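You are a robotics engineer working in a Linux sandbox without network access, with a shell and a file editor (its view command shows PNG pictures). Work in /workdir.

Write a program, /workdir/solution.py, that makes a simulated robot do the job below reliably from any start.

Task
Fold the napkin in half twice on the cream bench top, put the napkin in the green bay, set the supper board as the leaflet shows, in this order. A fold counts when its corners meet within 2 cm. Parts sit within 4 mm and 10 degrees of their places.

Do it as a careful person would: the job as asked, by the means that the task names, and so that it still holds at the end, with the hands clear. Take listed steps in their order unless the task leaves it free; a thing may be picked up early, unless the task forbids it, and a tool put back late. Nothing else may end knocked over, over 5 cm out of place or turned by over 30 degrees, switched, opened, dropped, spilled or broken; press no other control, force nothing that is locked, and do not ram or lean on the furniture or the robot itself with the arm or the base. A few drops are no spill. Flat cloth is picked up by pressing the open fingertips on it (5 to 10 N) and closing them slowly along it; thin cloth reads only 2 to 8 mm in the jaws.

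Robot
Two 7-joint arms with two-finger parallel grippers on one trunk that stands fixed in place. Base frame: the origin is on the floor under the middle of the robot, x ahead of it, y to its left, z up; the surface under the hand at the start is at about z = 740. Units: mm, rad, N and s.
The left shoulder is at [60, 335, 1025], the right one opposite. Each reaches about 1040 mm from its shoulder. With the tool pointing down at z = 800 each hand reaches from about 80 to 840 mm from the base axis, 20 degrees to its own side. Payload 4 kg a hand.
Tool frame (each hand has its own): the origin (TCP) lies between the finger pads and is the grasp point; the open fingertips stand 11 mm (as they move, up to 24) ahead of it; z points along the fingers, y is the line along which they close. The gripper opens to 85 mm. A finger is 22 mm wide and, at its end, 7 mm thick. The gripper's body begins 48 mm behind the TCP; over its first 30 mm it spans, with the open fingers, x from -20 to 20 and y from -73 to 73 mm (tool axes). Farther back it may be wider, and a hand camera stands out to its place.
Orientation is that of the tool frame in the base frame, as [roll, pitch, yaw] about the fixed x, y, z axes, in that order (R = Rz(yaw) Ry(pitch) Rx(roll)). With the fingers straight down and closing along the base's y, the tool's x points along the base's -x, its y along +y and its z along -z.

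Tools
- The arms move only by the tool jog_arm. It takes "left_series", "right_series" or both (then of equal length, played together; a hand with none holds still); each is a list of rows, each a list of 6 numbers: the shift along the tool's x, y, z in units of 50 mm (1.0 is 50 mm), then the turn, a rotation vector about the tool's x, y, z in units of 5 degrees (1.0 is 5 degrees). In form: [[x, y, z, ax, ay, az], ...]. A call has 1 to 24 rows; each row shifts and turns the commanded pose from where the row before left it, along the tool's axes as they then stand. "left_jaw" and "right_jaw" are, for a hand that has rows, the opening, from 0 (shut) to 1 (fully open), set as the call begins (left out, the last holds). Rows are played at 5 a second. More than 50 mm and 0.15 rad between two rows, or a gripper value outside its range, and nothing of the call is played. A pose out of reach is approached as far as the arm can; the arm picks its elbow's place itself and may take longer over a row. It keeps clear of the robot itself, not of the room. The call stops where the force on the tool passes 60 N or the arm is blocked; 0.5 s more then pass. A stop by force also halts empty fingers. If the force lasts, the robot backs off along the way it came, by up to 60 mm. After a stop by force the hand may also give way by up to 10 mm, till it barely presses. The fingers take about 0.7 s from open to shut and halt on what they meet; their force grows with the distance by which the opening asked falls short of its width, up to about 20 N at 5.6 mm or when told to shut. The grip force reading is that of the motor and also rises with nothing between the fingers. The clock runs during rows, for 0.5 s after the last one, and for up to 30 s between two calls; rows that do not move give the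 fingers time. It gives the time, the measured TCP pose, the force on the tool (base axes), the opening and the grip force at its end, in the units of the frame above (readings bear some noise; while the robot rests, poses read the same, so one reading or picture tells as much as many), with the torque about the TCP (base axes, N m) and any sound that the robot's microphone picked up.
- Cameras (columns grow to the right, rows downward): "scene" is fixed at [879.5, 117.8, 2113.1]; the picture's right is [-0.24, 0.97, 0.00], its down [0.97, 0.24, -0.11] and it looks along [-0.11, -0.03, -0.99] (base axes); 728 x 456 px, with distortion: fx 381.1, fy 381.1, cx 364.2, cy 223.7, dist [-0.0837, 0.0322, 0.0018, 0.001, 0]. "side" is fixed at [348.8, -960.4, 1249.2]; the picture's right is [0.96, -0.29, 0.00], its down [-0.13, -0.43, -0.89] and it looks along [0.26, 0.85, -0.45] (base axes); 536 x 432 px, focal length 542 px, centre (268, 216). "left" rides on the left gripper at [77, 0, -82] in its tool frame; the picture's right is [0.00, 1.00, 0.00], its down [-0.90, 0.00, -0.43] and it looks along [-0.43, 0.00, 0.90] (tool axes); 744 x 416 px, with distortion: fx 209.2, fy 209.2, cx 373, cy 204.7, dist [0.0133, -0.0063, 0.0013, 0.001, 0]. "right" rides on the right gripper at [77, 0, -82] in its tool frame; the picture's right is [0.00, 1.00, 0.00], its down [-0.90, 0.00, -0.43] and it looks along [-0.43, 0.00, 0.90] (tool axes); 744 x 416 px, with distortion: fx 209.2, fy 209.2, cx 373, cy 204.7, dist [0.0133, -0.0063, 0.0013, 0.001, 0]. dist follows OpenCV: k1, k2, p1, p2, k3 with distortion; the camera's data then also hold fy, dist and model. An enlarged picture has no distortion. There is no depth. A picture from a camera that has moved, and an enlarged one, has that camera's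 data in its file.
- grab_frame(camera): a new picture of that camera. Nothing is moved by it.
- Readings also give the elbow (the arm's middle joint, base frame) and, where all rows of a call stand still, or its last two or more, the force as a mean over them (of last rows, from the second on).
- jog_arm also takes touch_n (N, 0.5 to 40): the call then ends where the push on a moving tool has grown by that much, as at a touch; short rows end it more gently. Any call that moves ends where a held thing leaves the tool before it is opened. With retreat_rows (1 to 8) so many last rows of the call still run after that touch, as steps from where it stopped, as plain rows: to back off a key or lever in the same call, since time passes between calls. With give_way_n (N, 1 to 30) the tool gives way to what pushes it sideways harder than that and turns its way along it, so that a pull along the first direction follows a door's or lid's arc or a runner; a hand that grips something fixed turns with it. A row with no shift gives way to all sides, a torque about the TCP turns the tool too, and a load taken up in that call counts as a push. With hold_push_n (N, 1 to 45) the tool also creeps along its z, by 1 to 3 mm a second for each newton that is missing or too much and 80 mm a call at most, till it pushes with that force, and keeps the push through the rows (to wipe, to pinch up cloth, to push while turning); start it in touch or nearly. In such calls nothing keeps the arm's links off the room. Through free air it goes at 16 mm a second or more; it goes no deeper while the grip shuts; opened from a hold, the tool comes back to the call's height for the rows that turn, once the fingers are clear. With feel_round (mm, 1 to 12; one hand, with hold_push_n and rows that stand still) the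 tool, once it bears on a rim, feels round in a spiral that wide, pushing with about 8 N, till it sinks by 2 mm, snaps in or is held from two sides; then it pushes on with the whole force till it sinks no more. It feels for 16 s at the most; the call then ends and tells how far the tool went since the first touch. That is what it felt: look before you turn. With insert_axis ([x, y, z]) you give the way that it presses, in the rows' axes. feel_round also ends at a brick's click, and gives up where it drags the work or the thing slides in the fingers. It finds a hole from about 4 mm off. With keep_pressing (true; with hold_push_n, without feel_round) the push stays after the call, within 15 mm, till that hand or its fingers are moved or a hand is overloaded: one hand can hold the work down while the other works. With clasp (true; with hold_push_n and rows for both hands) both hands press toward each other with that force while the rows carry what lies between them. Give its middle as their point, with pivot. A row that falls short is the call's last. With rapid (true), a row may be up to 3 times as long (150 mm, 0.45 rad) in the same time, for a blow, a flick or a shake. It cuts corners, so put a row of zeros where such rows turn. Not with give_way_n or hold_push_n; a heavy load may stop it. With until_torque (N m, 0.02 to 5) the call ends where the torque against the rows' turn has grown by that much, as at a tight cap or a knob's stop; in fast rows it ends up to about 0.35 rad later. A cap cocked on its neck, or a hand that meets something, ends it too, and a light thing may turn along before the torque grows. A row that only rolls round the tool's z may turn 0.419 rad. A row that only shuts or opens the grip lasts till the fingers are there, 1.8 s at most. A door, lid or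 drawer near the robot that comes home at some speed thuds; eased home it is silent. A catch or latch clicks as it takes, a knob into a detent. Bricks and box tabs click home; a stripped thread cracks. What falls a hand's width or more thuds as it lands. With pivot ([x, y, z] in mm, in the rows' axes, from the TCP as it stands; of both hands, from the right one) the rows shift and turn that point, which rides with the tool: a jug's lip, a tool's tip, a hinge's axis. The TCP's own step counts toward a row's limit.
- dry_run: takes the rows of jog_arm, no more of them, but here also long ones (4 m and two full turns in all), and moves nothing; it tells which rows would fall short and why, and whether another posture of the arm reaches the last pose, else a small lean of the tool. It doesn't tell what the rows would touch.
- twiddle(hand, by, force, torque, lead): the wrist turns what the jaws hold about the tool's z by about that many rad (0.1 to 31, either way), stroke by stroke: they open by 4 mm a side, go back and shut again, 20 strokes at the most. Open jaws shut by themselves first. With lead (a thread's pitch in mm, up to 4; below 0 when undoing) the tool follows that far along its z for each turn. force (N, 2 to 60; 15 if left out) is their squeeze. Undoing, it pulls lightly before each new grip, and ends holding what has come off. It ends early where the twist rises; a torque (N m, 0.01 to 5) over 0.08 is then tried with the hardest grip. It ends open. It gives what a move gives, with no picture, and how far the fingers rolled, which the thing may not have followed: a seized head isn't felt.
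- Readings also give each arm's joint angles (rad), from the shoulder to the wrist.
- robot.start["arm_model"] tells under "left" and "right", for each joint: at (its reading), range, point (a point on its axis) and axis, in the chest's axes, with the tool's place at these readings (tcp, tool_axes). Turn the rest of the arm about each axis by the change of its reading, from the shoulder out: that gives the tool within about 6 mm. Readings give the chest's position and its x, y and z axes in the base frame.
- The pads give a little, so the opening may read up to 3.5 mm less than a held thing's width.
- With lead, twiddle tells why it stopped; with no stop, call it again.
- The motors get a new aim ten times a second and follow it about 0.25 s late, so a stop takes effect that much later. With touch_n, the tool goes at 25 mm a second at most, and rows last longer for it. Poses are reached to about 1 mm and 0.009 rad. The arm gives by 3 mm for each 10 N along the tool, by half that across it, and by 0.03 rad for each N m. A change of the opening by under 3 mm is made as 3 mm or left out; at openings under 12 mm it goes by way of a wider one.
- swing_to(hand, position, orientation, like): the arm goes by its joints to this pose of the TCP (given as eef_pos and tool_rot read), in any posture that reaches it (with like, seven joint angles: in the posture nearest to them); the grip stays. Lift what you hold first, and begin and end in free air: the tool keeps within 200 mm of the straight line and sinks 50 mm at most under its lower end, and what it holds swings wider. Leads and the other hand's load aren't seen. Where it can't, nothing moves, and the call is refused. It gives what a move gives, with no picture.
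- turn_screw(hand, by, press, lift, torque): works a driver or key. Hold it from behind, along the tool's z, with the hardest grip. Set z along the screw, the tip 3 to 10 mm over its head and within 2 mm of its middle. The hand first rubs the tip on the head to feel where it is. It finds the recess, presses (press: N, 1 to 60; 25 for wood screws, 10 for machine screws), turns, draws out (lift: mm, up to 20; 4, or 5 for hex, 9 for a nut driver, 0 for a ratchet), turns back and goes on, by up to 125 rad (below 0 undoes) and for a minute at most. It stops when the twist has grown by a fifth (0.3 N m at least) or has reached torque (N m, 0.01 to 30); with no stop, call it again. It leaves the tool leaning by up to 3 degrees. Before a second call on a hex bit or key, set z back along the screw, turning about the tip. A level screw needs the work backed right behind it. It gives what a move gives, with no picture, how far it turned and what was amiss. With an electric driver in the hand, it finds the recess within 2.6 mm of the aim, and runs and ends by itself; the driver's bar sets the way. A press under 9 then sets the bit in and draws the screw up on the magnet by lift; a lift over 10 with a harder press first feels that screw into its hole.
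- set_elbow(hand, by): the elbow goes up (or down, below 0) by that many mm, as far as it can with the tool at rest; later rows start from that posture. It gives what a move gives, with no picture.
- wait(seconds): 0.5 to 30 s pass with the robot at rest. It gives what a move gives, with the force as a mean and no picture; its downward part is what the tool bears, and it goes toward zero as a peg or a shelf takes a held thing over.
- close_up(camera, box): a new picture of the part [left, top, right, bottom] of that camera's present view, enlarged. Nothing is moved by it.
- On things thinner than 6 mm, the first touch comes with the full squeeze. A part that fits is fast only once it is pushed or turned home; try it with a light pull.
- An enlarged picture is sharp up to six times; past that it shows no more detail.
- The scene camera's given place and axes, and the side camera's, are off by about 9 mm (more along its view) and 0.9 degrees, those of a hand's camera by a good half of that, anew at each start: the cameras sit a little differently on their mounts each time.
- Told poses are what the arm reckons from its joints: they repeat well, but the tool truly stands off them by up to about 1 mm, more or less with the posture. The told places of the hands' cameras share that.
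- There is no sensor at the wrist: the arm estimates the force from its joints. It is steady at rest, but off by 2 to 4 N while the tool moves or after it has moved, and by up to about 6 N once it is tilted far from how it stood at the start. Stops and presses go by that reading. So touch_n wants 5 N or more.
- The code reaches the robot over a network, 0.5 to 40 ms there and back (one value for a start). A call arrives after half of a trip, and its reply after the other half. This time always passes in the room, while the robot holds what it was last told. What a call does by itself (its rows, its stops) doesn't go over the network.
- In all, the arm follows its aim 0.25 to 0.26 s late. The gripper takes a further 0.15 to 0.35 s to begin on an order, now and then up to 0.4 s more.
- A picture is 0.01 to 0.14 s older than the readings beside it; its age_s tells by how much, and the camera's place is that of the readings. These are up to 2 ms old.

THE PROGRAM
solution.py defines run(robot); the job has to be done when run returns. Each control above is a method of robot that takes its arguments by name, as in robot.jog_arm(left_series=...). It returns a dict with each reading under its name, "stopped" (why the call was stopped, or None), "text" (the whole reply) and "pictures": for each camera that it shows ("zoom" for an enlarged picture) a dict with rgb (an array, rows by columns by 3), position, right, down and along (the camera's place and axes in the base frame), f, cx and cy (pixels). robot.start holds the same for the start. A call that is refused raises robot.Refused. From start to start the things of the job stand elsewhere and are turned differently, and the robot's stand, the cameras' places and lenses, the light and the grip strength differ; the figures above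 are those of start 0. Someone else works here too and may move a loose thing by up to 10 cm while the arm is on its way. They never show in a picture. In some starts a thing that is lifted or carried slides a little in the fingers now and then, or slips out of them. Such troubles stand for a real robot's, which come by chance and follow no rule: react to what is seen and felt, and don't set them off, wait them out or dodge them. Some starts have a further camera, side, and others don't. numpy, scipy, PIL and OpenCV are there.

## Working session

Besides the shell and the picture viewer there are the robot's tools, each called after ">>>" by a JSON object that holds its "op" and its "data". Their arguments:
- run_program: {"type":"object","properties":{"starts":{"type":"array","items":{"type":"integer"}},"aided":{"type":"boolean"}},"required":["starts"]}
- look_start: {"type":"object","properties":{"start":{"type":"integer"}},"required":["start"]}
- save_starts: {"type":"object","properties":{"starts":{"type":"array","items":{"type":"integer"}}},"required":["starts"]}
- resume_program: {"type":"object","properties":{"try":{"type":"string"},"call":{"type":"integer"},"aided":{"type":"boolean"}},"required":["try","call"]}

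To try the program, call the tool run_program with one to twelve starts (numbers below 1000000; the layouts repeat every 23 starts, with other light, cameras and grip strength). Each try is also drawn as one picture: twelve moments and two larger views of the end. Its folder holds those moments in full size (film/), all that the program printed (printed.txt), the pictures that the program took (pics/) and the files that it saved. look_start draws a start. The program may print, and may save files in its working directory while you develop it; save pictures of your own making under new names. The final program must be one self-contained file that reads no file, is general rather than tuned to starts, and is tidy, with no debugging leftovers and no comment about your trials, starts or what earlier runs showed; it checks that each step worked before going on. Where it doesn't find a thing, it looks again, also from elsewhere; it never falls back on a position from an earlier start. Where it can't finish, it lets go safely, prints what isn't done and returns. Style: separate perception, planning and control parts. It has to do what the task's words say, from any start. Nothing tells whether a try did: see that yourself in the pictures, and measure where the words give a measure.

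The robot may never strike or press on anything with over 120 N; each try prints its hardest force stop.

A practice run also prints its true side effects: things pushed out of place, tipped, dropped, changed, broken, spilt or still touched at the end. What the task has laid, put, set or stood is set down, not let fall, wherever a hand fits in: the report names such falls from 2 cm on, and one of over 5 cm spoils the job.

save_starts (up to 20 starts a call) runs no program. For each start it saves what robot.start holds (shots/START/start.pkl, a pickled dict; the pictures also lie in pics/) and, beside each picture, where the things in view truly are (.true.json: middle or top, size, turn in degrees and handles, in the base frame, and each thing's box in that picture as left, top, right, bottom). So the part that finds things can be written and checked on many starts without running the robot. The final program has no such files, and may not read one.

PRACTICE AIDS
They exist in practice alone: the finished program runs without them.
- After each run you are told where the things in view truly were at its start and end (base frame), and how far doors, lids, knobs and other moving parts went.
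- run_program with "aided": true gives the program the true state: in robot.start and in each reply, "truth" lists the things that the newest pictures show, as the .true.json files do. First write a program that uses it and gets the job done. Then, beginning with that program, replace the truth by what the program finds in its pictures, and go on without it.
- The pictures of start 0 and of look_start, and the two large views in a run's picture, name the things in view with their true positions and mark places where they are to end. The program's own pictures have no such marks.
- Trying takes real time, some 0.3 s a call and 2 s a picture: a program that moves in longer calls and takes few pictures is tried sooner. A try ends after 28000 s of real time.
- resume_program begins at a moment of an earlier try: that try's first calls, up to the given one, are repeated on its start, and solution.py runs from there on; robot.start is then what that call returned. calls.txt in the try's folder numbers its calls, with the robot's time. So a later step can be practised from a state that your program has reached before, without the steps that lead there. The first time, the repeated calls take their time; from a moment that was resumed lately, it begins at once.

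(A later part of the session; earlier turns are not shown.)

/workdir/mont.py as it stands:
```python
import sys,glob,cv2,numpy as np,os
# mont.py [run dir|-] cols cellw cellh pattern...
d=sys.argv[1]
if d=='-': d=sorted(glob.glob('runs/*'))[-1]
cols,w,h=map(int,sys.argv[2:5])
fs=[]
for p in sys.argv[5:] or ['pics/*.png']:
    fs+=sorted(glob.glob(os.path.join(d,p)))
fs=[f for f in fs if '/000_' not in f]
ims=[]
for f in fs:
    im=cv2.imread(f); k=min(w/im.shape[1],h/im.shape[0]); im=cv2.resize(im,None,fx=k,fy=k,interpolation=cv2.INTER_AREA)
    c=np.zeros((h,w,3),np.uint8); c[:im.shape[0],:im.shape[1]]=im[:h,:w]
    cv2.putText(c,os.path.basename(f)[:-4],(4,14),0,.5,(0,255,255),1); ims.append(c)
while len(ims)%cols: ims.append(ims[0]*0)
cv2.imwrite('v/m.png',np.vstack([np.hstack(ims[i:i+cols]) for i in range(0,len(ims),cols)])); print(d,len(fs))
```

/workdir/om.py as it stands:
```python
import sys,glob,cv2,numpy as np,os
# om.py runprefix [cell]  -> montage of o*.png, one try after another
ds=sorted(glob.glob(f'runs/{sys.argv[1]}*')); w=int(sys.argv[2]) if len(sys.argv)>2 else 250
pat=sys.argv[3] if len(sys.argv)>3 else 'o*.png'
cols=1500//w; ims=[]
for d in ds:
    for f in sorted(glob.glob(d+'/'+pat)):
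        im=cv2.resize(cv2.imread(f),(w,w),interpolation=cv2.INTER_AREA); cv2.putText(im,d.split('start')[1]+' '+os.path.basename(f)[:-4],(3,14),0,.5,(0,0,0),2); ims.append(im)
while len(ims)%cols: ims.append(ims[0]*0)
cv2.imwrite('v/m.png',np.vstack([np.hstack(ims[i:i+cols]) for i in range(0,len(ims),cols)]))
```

```bash
cd /workdir; for s in 0 1 3 7 18 20; do echo "== $s"; grep -v "press\|dragged" runs/049_start$s/log.txt | cut -c1-150 | head -44; done; python3 om.py '049_start[013]' 200; ls runs/049_start1 | head -30
```

```text
== 0
CURE 1 CLOSED 5
o00 t64 n37 0.34  box 171 193 | -124,272,0 -76,207,1 -177,125,4 -223,371,1 
  pull 436 340 [[-219, 335], [-159, 457], [-28, 494], [86, 421], [102, 268]] -150
  pinch left 2.3 2.8
o01 t94 n51 0.58  box 257 286 | -114,295,1 -209,305,1 27,511,2 138,234,1 
  pull 335 337 [[20, 474], [-22, 603], [-147, 658], [-271, 602], [-308, 452]] 132
  pull 220 222 [[-175, 307], [-232, 292], [-290, 237], [-309, 181], [-295, 103]] 42
  pinch left 2.1 19.5
o02 t127 n65 0.56  box 206 271 | -23,375,1 -203,378,1 -335,435,1 -123,647,2 
  pull 207 218 [[-179, 403], [-208, 375], [-248, 330], [-286, 284], [-320, 235]] -11
  pinch left 2.1 2.4
o03 t153 n78 0.87  box 299 305 | -52,268,1 -352,206,9 -365,497,-67 -122,572,5 
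  untuck
  pinch left 2.1 2.9
o04 t180 n91 0.38  box 171 250 | -90,326,1 -367,338,-35 -281,474,1 -185,508,3 
  pull 406 352 [[-124, 345], [-73, 283], [-3, 212], [59, 161], [141, 104]] -17
  pull 466 383 [[-196, 473], [-89, 420], [3, 342], [74, 246], [124, 116]] -121
  pinch left 2.1 17.9
o05 t206 n105 0.44  box 177 254 | -46,110,1 -73,368,1 130,312,1 157,91,17 
  pull 410 186 [[-23, 138], [-72, 224], [-83, 323], [-54, 418], [9, 495]] -154
  pull 212 219 [[-48, 341], [-77, 369], [-120, 411], [-163, 452], [-207, 494]] 8
  pinch left 2.1 19.3
o06 t229 n118 0.46  box 177 273 | -152,229,1 -230,521,5 -20,474,2 42,263,1 
  pull 172 172 [[-136, 260], [-159, 227], [-184, 196], [-211, 167], [-257, 127]] -19
  pull 182 180 [[-48, 448], [-25, 481], [-3, 514], [19, 548], [53, 597]] 3
  pinch left 2.3 19.9
o07 t252 n131 0.81  box 286 298 | -143,254,1 -210,555,11 72,615,22 112,333,1 
  untuck
  pinch left 2.3 9.3
o08 t277 n144 0.64  box 241 283 | -129,292,1 -159,598,6 50,554,27 140,418,2 
  pull 286 296 [[-112, 322], [-149, 274], [-202, 215], [-260, 160], [-322, 109]] -14
  pull 121 121 [[105, 424], [116, 386], [123, 347], [128, 307], [129, 247]] -44
  pull 112 0 [[-134, 573], [-134, 573], [-134, 573], [-134, 573], [-134, 573]] 0
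  pinch left 2.3 3.4
o09 t306 n157 0.62  box 227 279 | -348,84,14 -319,381,7 -84,304,16 -61,143,2 
  pull 104 80 [[-93, 160], [-76, 150], [-59, 139], [-42, 129], [-25, 118]] -1
  pull 101 40 [[-297, 355], [-297, 355], [-310, 370], [-310, 370], [-323, 385]] 2
  pinch left 9.2 19.8
o10 t329 n170 0.86  box 290 293 | -287,57,11 -318,367,6 -47,383,12 5,92,11 
  untuck
  pinch left 2.1 3.8
o11 t356 n183 0.68  box 274 285 | -330,116,7 -242,326,14 -89,407,15 -19,114,8 
  pull 297 60 [[-47, 136], [-47, 136], [-31, 125], [-14, 114], [4, 105]] 2
  pull 71 76 [[-306, 139], [-313, 121], [-318, 102], [-320, 82], [-316, 42]] 20
== 1
CURE 0 CLOSED 5
o00 t60 n37 0.35  box 187 198 | -97,311,1 -59,231,10 -125,143,2 -237,370,1 
  pull 433 309 [[-222, 338], [-144, 428], [-30, 458], [81, 418], [156, 303]] -150
  pull 432 384 [[-140, 176], [-21, 177], [97, 248], [161, 371], [149, 509]] 143
  pinch left 2.1 38.6
o01 t90 n51 0.55  box 227 257 | -72,280,12 -35,397,1 157,555,14 218,251,1 
  pull 358 0 [[190, 274], [190, 274], [190, 274], [190, 274], [190, 274]] 0
o02 t91 n54 0.55  box 227 258 | -72,280,12 -35,397,1 157,555,14 218,251,1 
  pull 358 0 [[191, 274], [191, 274], [191, 274], [191, 274], [191, 274]] 0
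o03 t93 n57 0.55  box 227 256 | -72,280,12 -35,397,1 157,555,14 218,251,1 
  pull 358 0 [[191, 275], [191, 275], [191, 275], [191, 275], [191, 275]] 0
o04 t94 n60 0.55  box 227 257 | -72,280,12 -35,397,1 157,555,14 218,251,1 
  pull 358 0 [[191, 276], [191, 276], [191, 276], [191, 276], [191, 276]] 0
the napkin could not be spread out
== 3
CURE 0 CLOSED 0
o00 t61 n38 0.36  box 186 187 | -182,295,1 -115,255,1 -179,170,1 -331,320,1 10:79
  pull 430 338 [[-304, 298], [-239, 397], [-115, 459], [4, 452], [120, 377]] -150
  pinch left 2.0 25.8
o01 t90 n52 0.57  box 261 270 | -128,330,1 -227,301,1 -109,491,1 155,369,1 
  pull 427 274 [[-89, 501], [-115, 555], [-169, 613], [-239, 652], [-317, 667]] 35
  pull 169 171 [[-194, 316], [-229, 298], [-261, 273], [-287, 243], [-314, 190]] 14
  pinch left 2.3 25.8
o02 t115 n65 0.71  box 246 272 | -89,381,1 -323,436,1 -311,657,6 -42,635,1 
  pull 160 160 [[-106, 415], [-88, 379], [-70, 343], [-52, 308], [-34, 272]] -2
  pinch left 0.0 19.9
o03 t135 n79 0.71  box 246 274 | -88,381,1 -323,436,1 -311,657,6 -42,635,1 
  pull 161 160 [[-107, 415], [-89, 379], [-70, 344], [-52, 308], [-34, 273]] -2
  pinch left 2.0 25.6
o04 t158 n92 0.72  box 247 276 | -19,235,20 -291,342,1 -232,593,10 38,477,1 
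  untuck
  pinch left 8.4 25.9
o05 t187 n105 0.23  box 121 197 | -160,450,1 -361,266,-42 -341,441,-198 -373,411,-29 
  pinch left 2.3 5.1
o06 t212 n118 0.38  box 173 272 | -30,437,15 -281,276,1 -378,431,-95 -279,442,8 
  pull 483 58 [[-279, 314], [-279, 314], [-292, 299], [-306, 284], [-321, 271]] -7
  pinch left 0.0 20.9
o07 t232 n131 0.39  box 164 278 | -35,433,11 -284,271,1 -367,416,-102 -283,436,7 
  pull 480 58 [[-279, 308], [-279, 308], [-291, 292], [-306, 278], [-322, 267]] -7
o08 t234 n134 0.39  box 165 278 | -35,433,11 -284,271,1 -367,416,-102 -283,436,7 
  pull 477 40 [[-279, 308], [-279, 308], [-289, 291], [-289, 291], [-300, 274]] -1
o09 t235 n137 0.39  box 164 278 | -35,433,11 -284,271,1 -367,416,-102 -283,436,7 
  pull 479 58 [[-279, 309], [-279, 309], [-291, 293], [-306, 279], [-323, 268]] -7
  pinch left 1.7 0.7
o10 t259 n150 0.38  box 128 281 | -71,383,8 -330,230,1 -358,402,-139 -317,410,5 
  pull 453 15 [[-325, 267], [-325, 267], [-325, 267], [-325, 267], [-322, 248]] 6
  pull 319 307 [[-107, 384], [-28, 375], [55, 322], [103, 236], [104, 137]] -61
  pinch left 2.3 5.2
o11 t287 n164 0.46  box 221 328 | 118,106,24 -152,202,1 -138,441,12 -8,312,2 
  pull 476 77 [[-122, 223], [-138, 211], [-153, 198], [-166, 182], [-177, 166]] 9
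  pinch left 1.2 24.2
o12 t310 n177 0.68  box 289 299 | 92,93,13 -208,141,1 -157,434,12 -23,305,2 
  pull 377 20 [[-182, 167], [-182, 167], [-182, 167], [-182, 167], [-197, 155]] 0
the napkin could not be spread out
== 7
CURE 1 CLOSED 0
o00 t65 n38 0.36  box 193 199 | -186,301,0 -109,267,5 -122,140,4 -334,291,0 
  pull 415 318 [[-304, 273], [-253, 380], [-159, 452], [-41, 472], [88, 425]] -148
  pull 417 392 [[-146, 162], [-9, 160], [97, 247], [122, 382], [54, 502]] 130
  pinch left 2.9 10.2
o01 t94 n52 0.50  box 239 253 | -134,237,0 -82,357,0 41,526,3 172,263,0 
  pull 382 208 [[142, 279], [80, 201], [-27, 149], [-126, 147], [-235, 196]] -143
  pull 312 304 [[-102, 257], [-172, 219], [-242, 180], [-297, 123], [-320, 47]] 19
  pinch left 2.0 32.0
o02 t118 n65 0.60  box 224 286 | -342,16,12 -297,232,0 -121,358,0 -50,85,0 
  pull 366 20 [[-78, 105], [-78, 105], [-78, 105], [-78, 105], [-62, 94]] -1
o03 t120 n68 0.60  box 225 287 | -342,16,12 -297,232,0 -121,358,0 -50,85,0 
  pull 364 20 [[-78, 104], [-78, 104], [-78, 104], [-78, 104], [-62, 93]] -1
o04 t122 n71 0.60  box 225 286 | -342,16,12 -297,232,0 -121,358,0 -50,85,0 
  pull 364 20 [[-78, 105], [-78, 105], [-78, 105], [-78, 105], [-62, 94]] -1
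o05 t123 n74 0.60  box 224 286 | -342,16,12 -297,232,0 -121,358,0 -50,85,0 
  pull 363 20 [[-78, 105], [-78, 105], [-78, 105], [-78, 105], [-62, 94]] -1
the napkin could not be spread out
== 18
CURE 0 CLOSED 5
o00 t71 n46 0.33  box 172 192 | -135,341,1 -94,256,3 -155,219,1 -263,400,1 21:71
  pull 454 306 [[-249, 368], [-166, 452], [-50, 475], [59, 428], [126, 309]] -150
  pinch left 0.0 0.9
o01 t96 n59 0.34  box 179 195 | -135,341,1 -94,256,3 -163,220,1 -270,401,5 21:78
  pull 441 432 [[-256, 368], [-231, 522], [-102, 610], [50, 580], [135, 449]] -148
  pinch left 2.0 2.8
o02 t129 n73 0.60  box 236 296 | -111,403,4 -210,382,1 -57,656,1 162,482,1 
  pull 165 178 [[-175, 395], [-212, 379], [-246, 359], [-278, 335], [-320, 292]] 3
  pinch left 0.0 19.2
o03 t147 n85 0.60  box 255 288 | -112,401,5 -214,386,1 -76,647,1 160,485,1 
o04 t149 n88 0.60  box 255 288 | -112,401,5 -214,386,1 -76,647,1 160,485,1 
o05 t150 n91 0.61  box 255 288 | -112,401,5 -214,386,1 -76,647,1 160,485,1 
o06 t152 n94 0.60  box 257 288 | -112,401,5 -214,386,1 -76,647,1 160,485,1 
the napkin could not be spread out
== 20
CURE 1 CLOSED 0
the napkin does not show
calls.txt
film
film.png
log.txt
o00.png
o01.png
o02.png
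o03.png
o04.png
pics
printed.txt
solution.py
```

View /workdir/v/m.png

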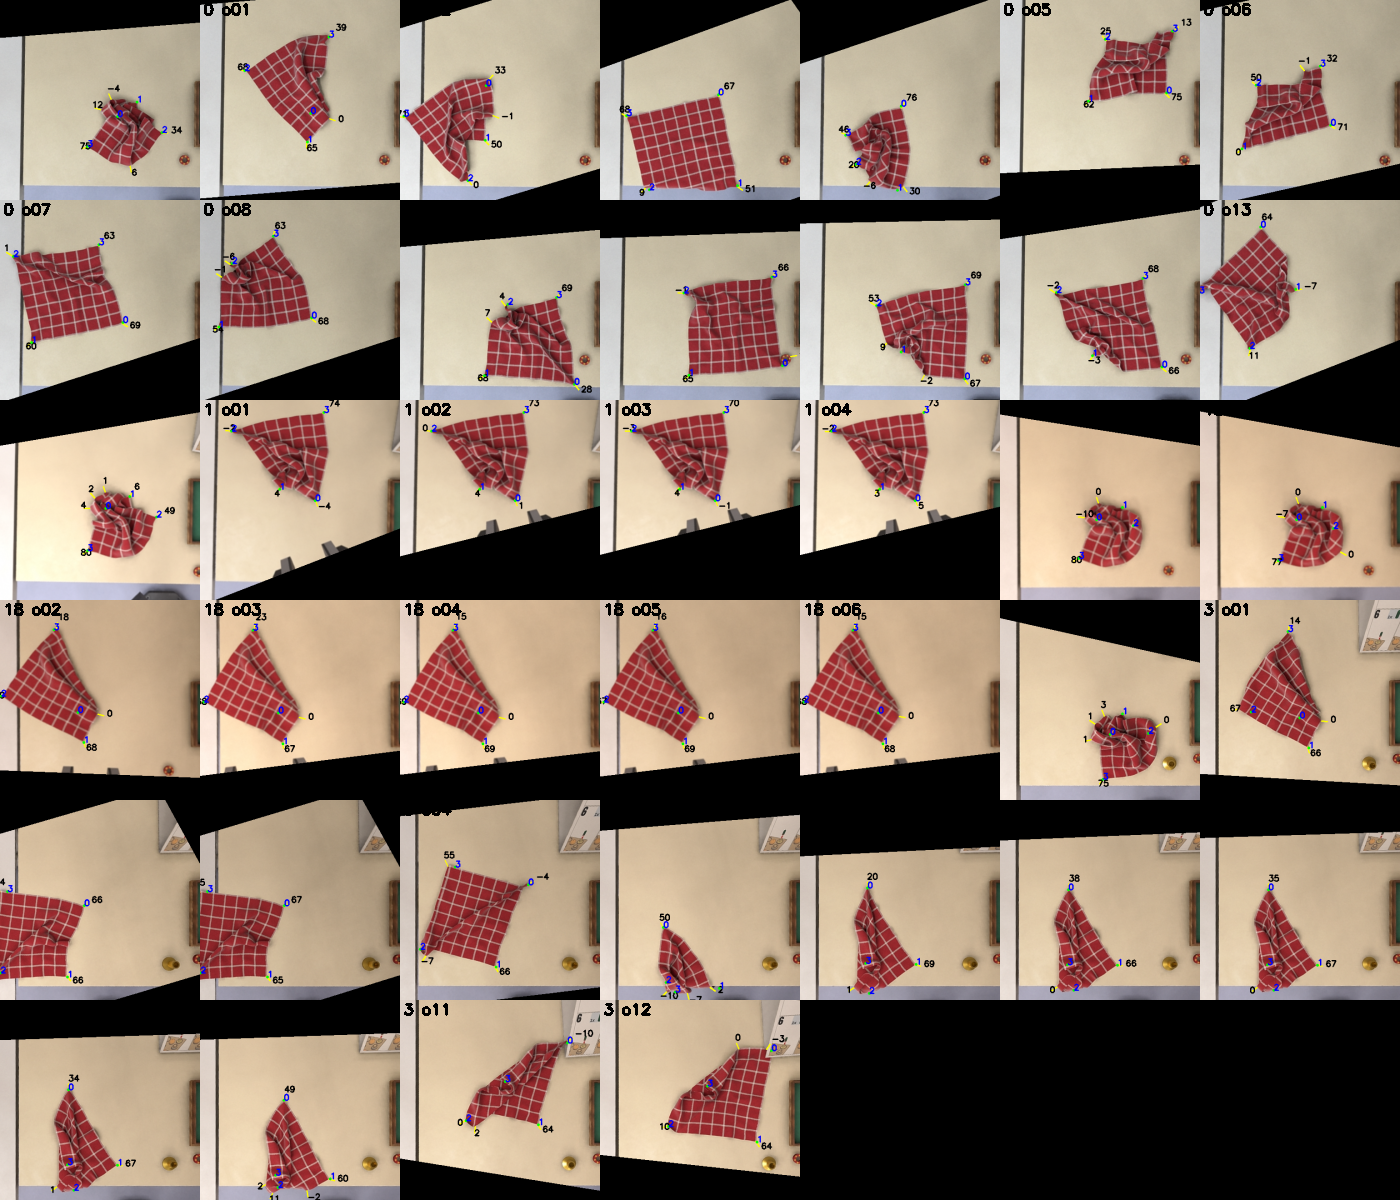

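```bash
cd /workdir
ls runs/049_start20/pics | tail -5; tail -4 runs/049_start20/calls.txt | cut -c1-200; ls runs/049_start1/pics | tail -6; grep -n "SIDE\b.*=\|DIAGONAL =" src/2_things.py; sed -n 1,200p src/5_planning.py | grep -n "def rest_pose" -A8; python3 om.py '049_start[257]' 200
```

```text
036_zoom.png
040_zoom.json
040_zoom.png
042_zoom.json
042_zoom.png
32 56.2 s jog_arm
33 56.3 s close_up
34 59.5 s jog_arm
35 59.6 s close_up
067_zoom.json
067_zoom.png
070_zoom.json
070_zoom.png
073_zoom.json
073_zoom.png
8:SIDE = 312.0        # of the napkin
9:DIAGONAL = SIDE * np.sqrt(2)
51:    def rest_pose(self):
52-        side = np.sign(self.shoulder[1]) * 0.75
53-        return Pose(above(self.shoulder + 370 * toward(side), 360), tool_axes(side, 0.2))
54-
55-    def vantage(self, camera, point, distance, turn=0.0, lean=0.44, aim=0.12):
56-        """A tool pose whose camera faces the point from about this far, leaning as much as it must."""
57-        side = self.outward(point)
58-        for extra in np.arange(0, 0.9, 0.04):
59-            axes = rot(-(lean + extra) * toward(side + np.pi / 2)) @ tool_axes(side + turn)
```

View /workdir/v/m.png

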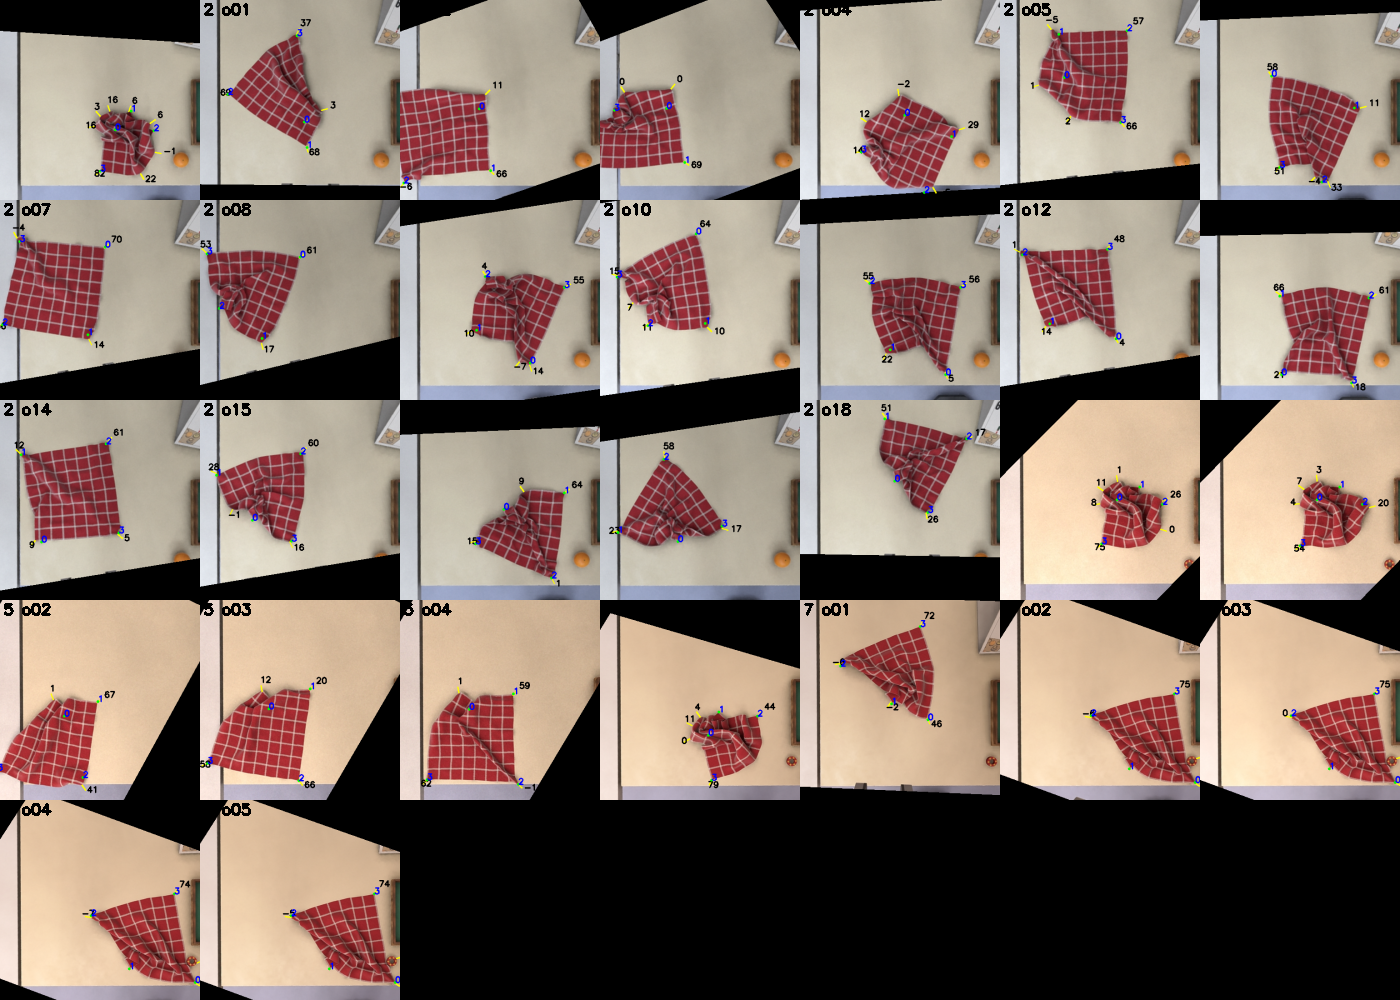

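```bash
cd /workdir; python3 mont.py runs/049_start20 2 600 340 'pics/040_zoom.png' 'pics/042_zoom.png'; cat src/3_perception.py | sed -n 1,95p
```

```text
runs/049_start20 2
# ======================================================================================
# Perception
# ======================================================================================

LEVER = 200.0   # turns are fitted as arcs at this radius, so that all unknowns are in mm


class View:
    """An undistorted picture, with its camera's place corrected and its colour cast removed."""

    def __init__(self, picture, mount, tint):
        axes = np.array([picture[key] for key in ("right", "down", "along")]).T
        self.told = Pose(np.array(picture["position"], float), rot(rotvec(axes)))
        self.f = picture["f"]
        self.centre = np.array([picture["cx"], picture["cy"]])
        self.rgb = np.asarray(picture["rgb"], np.float32)
        soft = cv2.GaussianBlur(self.rgb + 6, (0, 0), 1.0)
        self.red = np.log(soft[..., 0] / soft[..., 1]) - np.float32(tint[0])
        self.yellow = np.log(soft[..., 1] / soft[..., 2]) - np.float32(tint[1])
        self.light = np.log(soft.mean(2))
        self.remount(mount)

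    def remount(self, mount):
        self.eye = self.told @ Pose(mount[:3], rot(mount[3:6] / LEVER))

    def project(self, points):
        local = self.eye.into(points)
        return self.centre + self.f * local[..., :2] / np.maximum(local[..., 2:], 1.0)

    def rays(self, pixels):
        pixels = np.asarray(pixels, float)
        ones = np.ones(pixels.shape[:-1] + (1,))
        return np.concatenate([(pixels - self.centre) / self.f, ones], -1) @ self.eye.R.T

    def ground(self, pixels, z):
        """Where the rays of these pixels pass the height z."""
        rays = self.rays(pixels)
        reach = (z - self.eye.p[2]) / np.minimum(rays[..., 2], -0.05)
        return self.eye.p + rays * reach[..., None]

    def pixel_size(self, point):
        return self.eye.into(point)[2] / self.f

    def sample(self, image, points):
        """The image at a two-dimensional array of points; nan outside the picture."""
        pixels = np.clip(self.project(points), -9, 9999).astype(np.float32)
        return cv2.remap(np.asarray(image, np.float32), pixels[..., 0], pixels[..., 1],
                         cv2.INTER_LINEAR, borderValue=np.nan)

    def mask(self, colour):
        red, yellow = self.red, self.yellow
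        if colour == "orange":
            mask = (red > 0.36) & (yellow > 0.4) & (yellow < 2.3 * red) & (red + yellow > 0.9)
        elif colour == "gold":
            mask = (yellow > 0.45) & (yellow > 2.4 * red) & (red > 0)
        elif colour == "green":
            mask = red < -0.15
        elif colour == "red":
            mask = (red > 0.55) & (yellow < 0.25) | (red > 0.33) & (yellow < 0.02)
        elif colour == "filling":
            size = int(17 * self.f / (self.eye.p[2] - TOP - 20)) | 1
            crust, shine = (cv2.morphologyEx(image, cv2.MORPH_CLOSE, np.ones((size, size), np.uint8),
                                             borderType=cv2.BORDER_CONSTANT, borderValue=0)
                            for image in (yellow, self.light))
            darker = shine - self.light
            mask = (crust > 0.33) & (red > -0.07) & (darker > np.where(yellow < 0.6 * crust, 0.2, 0.55))
        else:
            mask = (red > 0.2) & (red < 0.55) & (yellow < 0.95 * red) & (yellow > -0.12)
        return mask.astype(np.uint8)


def grid(frame, half_x, half_y, step):
    """Points on a frame's xy plane; the first index runs along x, the second along y."""
    xs, ys = (np.arange(-half + step / 2, half, step) for half in (half_x, half_y))
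    x, y = np.meshgrid(xs, ys, indexing="ij")
    return frame.out(np.dstack([x, y, np.zeros_like(x)]))


def disc(diameter):
    size = 2 * int(diameter / 2) + 1
    return cv2.getStructuringElement(cv2.MORPH_ELLIPSE, (size, size))


# ---------------------------------------------------------------- bench and board

def find_board(view):
    """The rough pose of the board from its square green bay, or None."""
    best, best_area = None, 0.8 * (2 * BAY_HALF) ** 2
    for contour in cv2.findContours(view.mask("green"), cv2.RETR_EXTERNAL, cv2.CHAIN_APPROX_NONE)[0]:
        outline = view.ground(contour[:, 0], TOP + DECK + 5)[:, :2].astype(np.float32)
        middle, sides, degrees = cv2.minAreaRect(outline)
        area = cv2.contourArea(outline)
        if area > best_area and max(abs(side - 2 * BAY_HALF) for side in sides) < 22:
            best, best_area = (middle, np.radians(degrees)), area
    if best is None:
```

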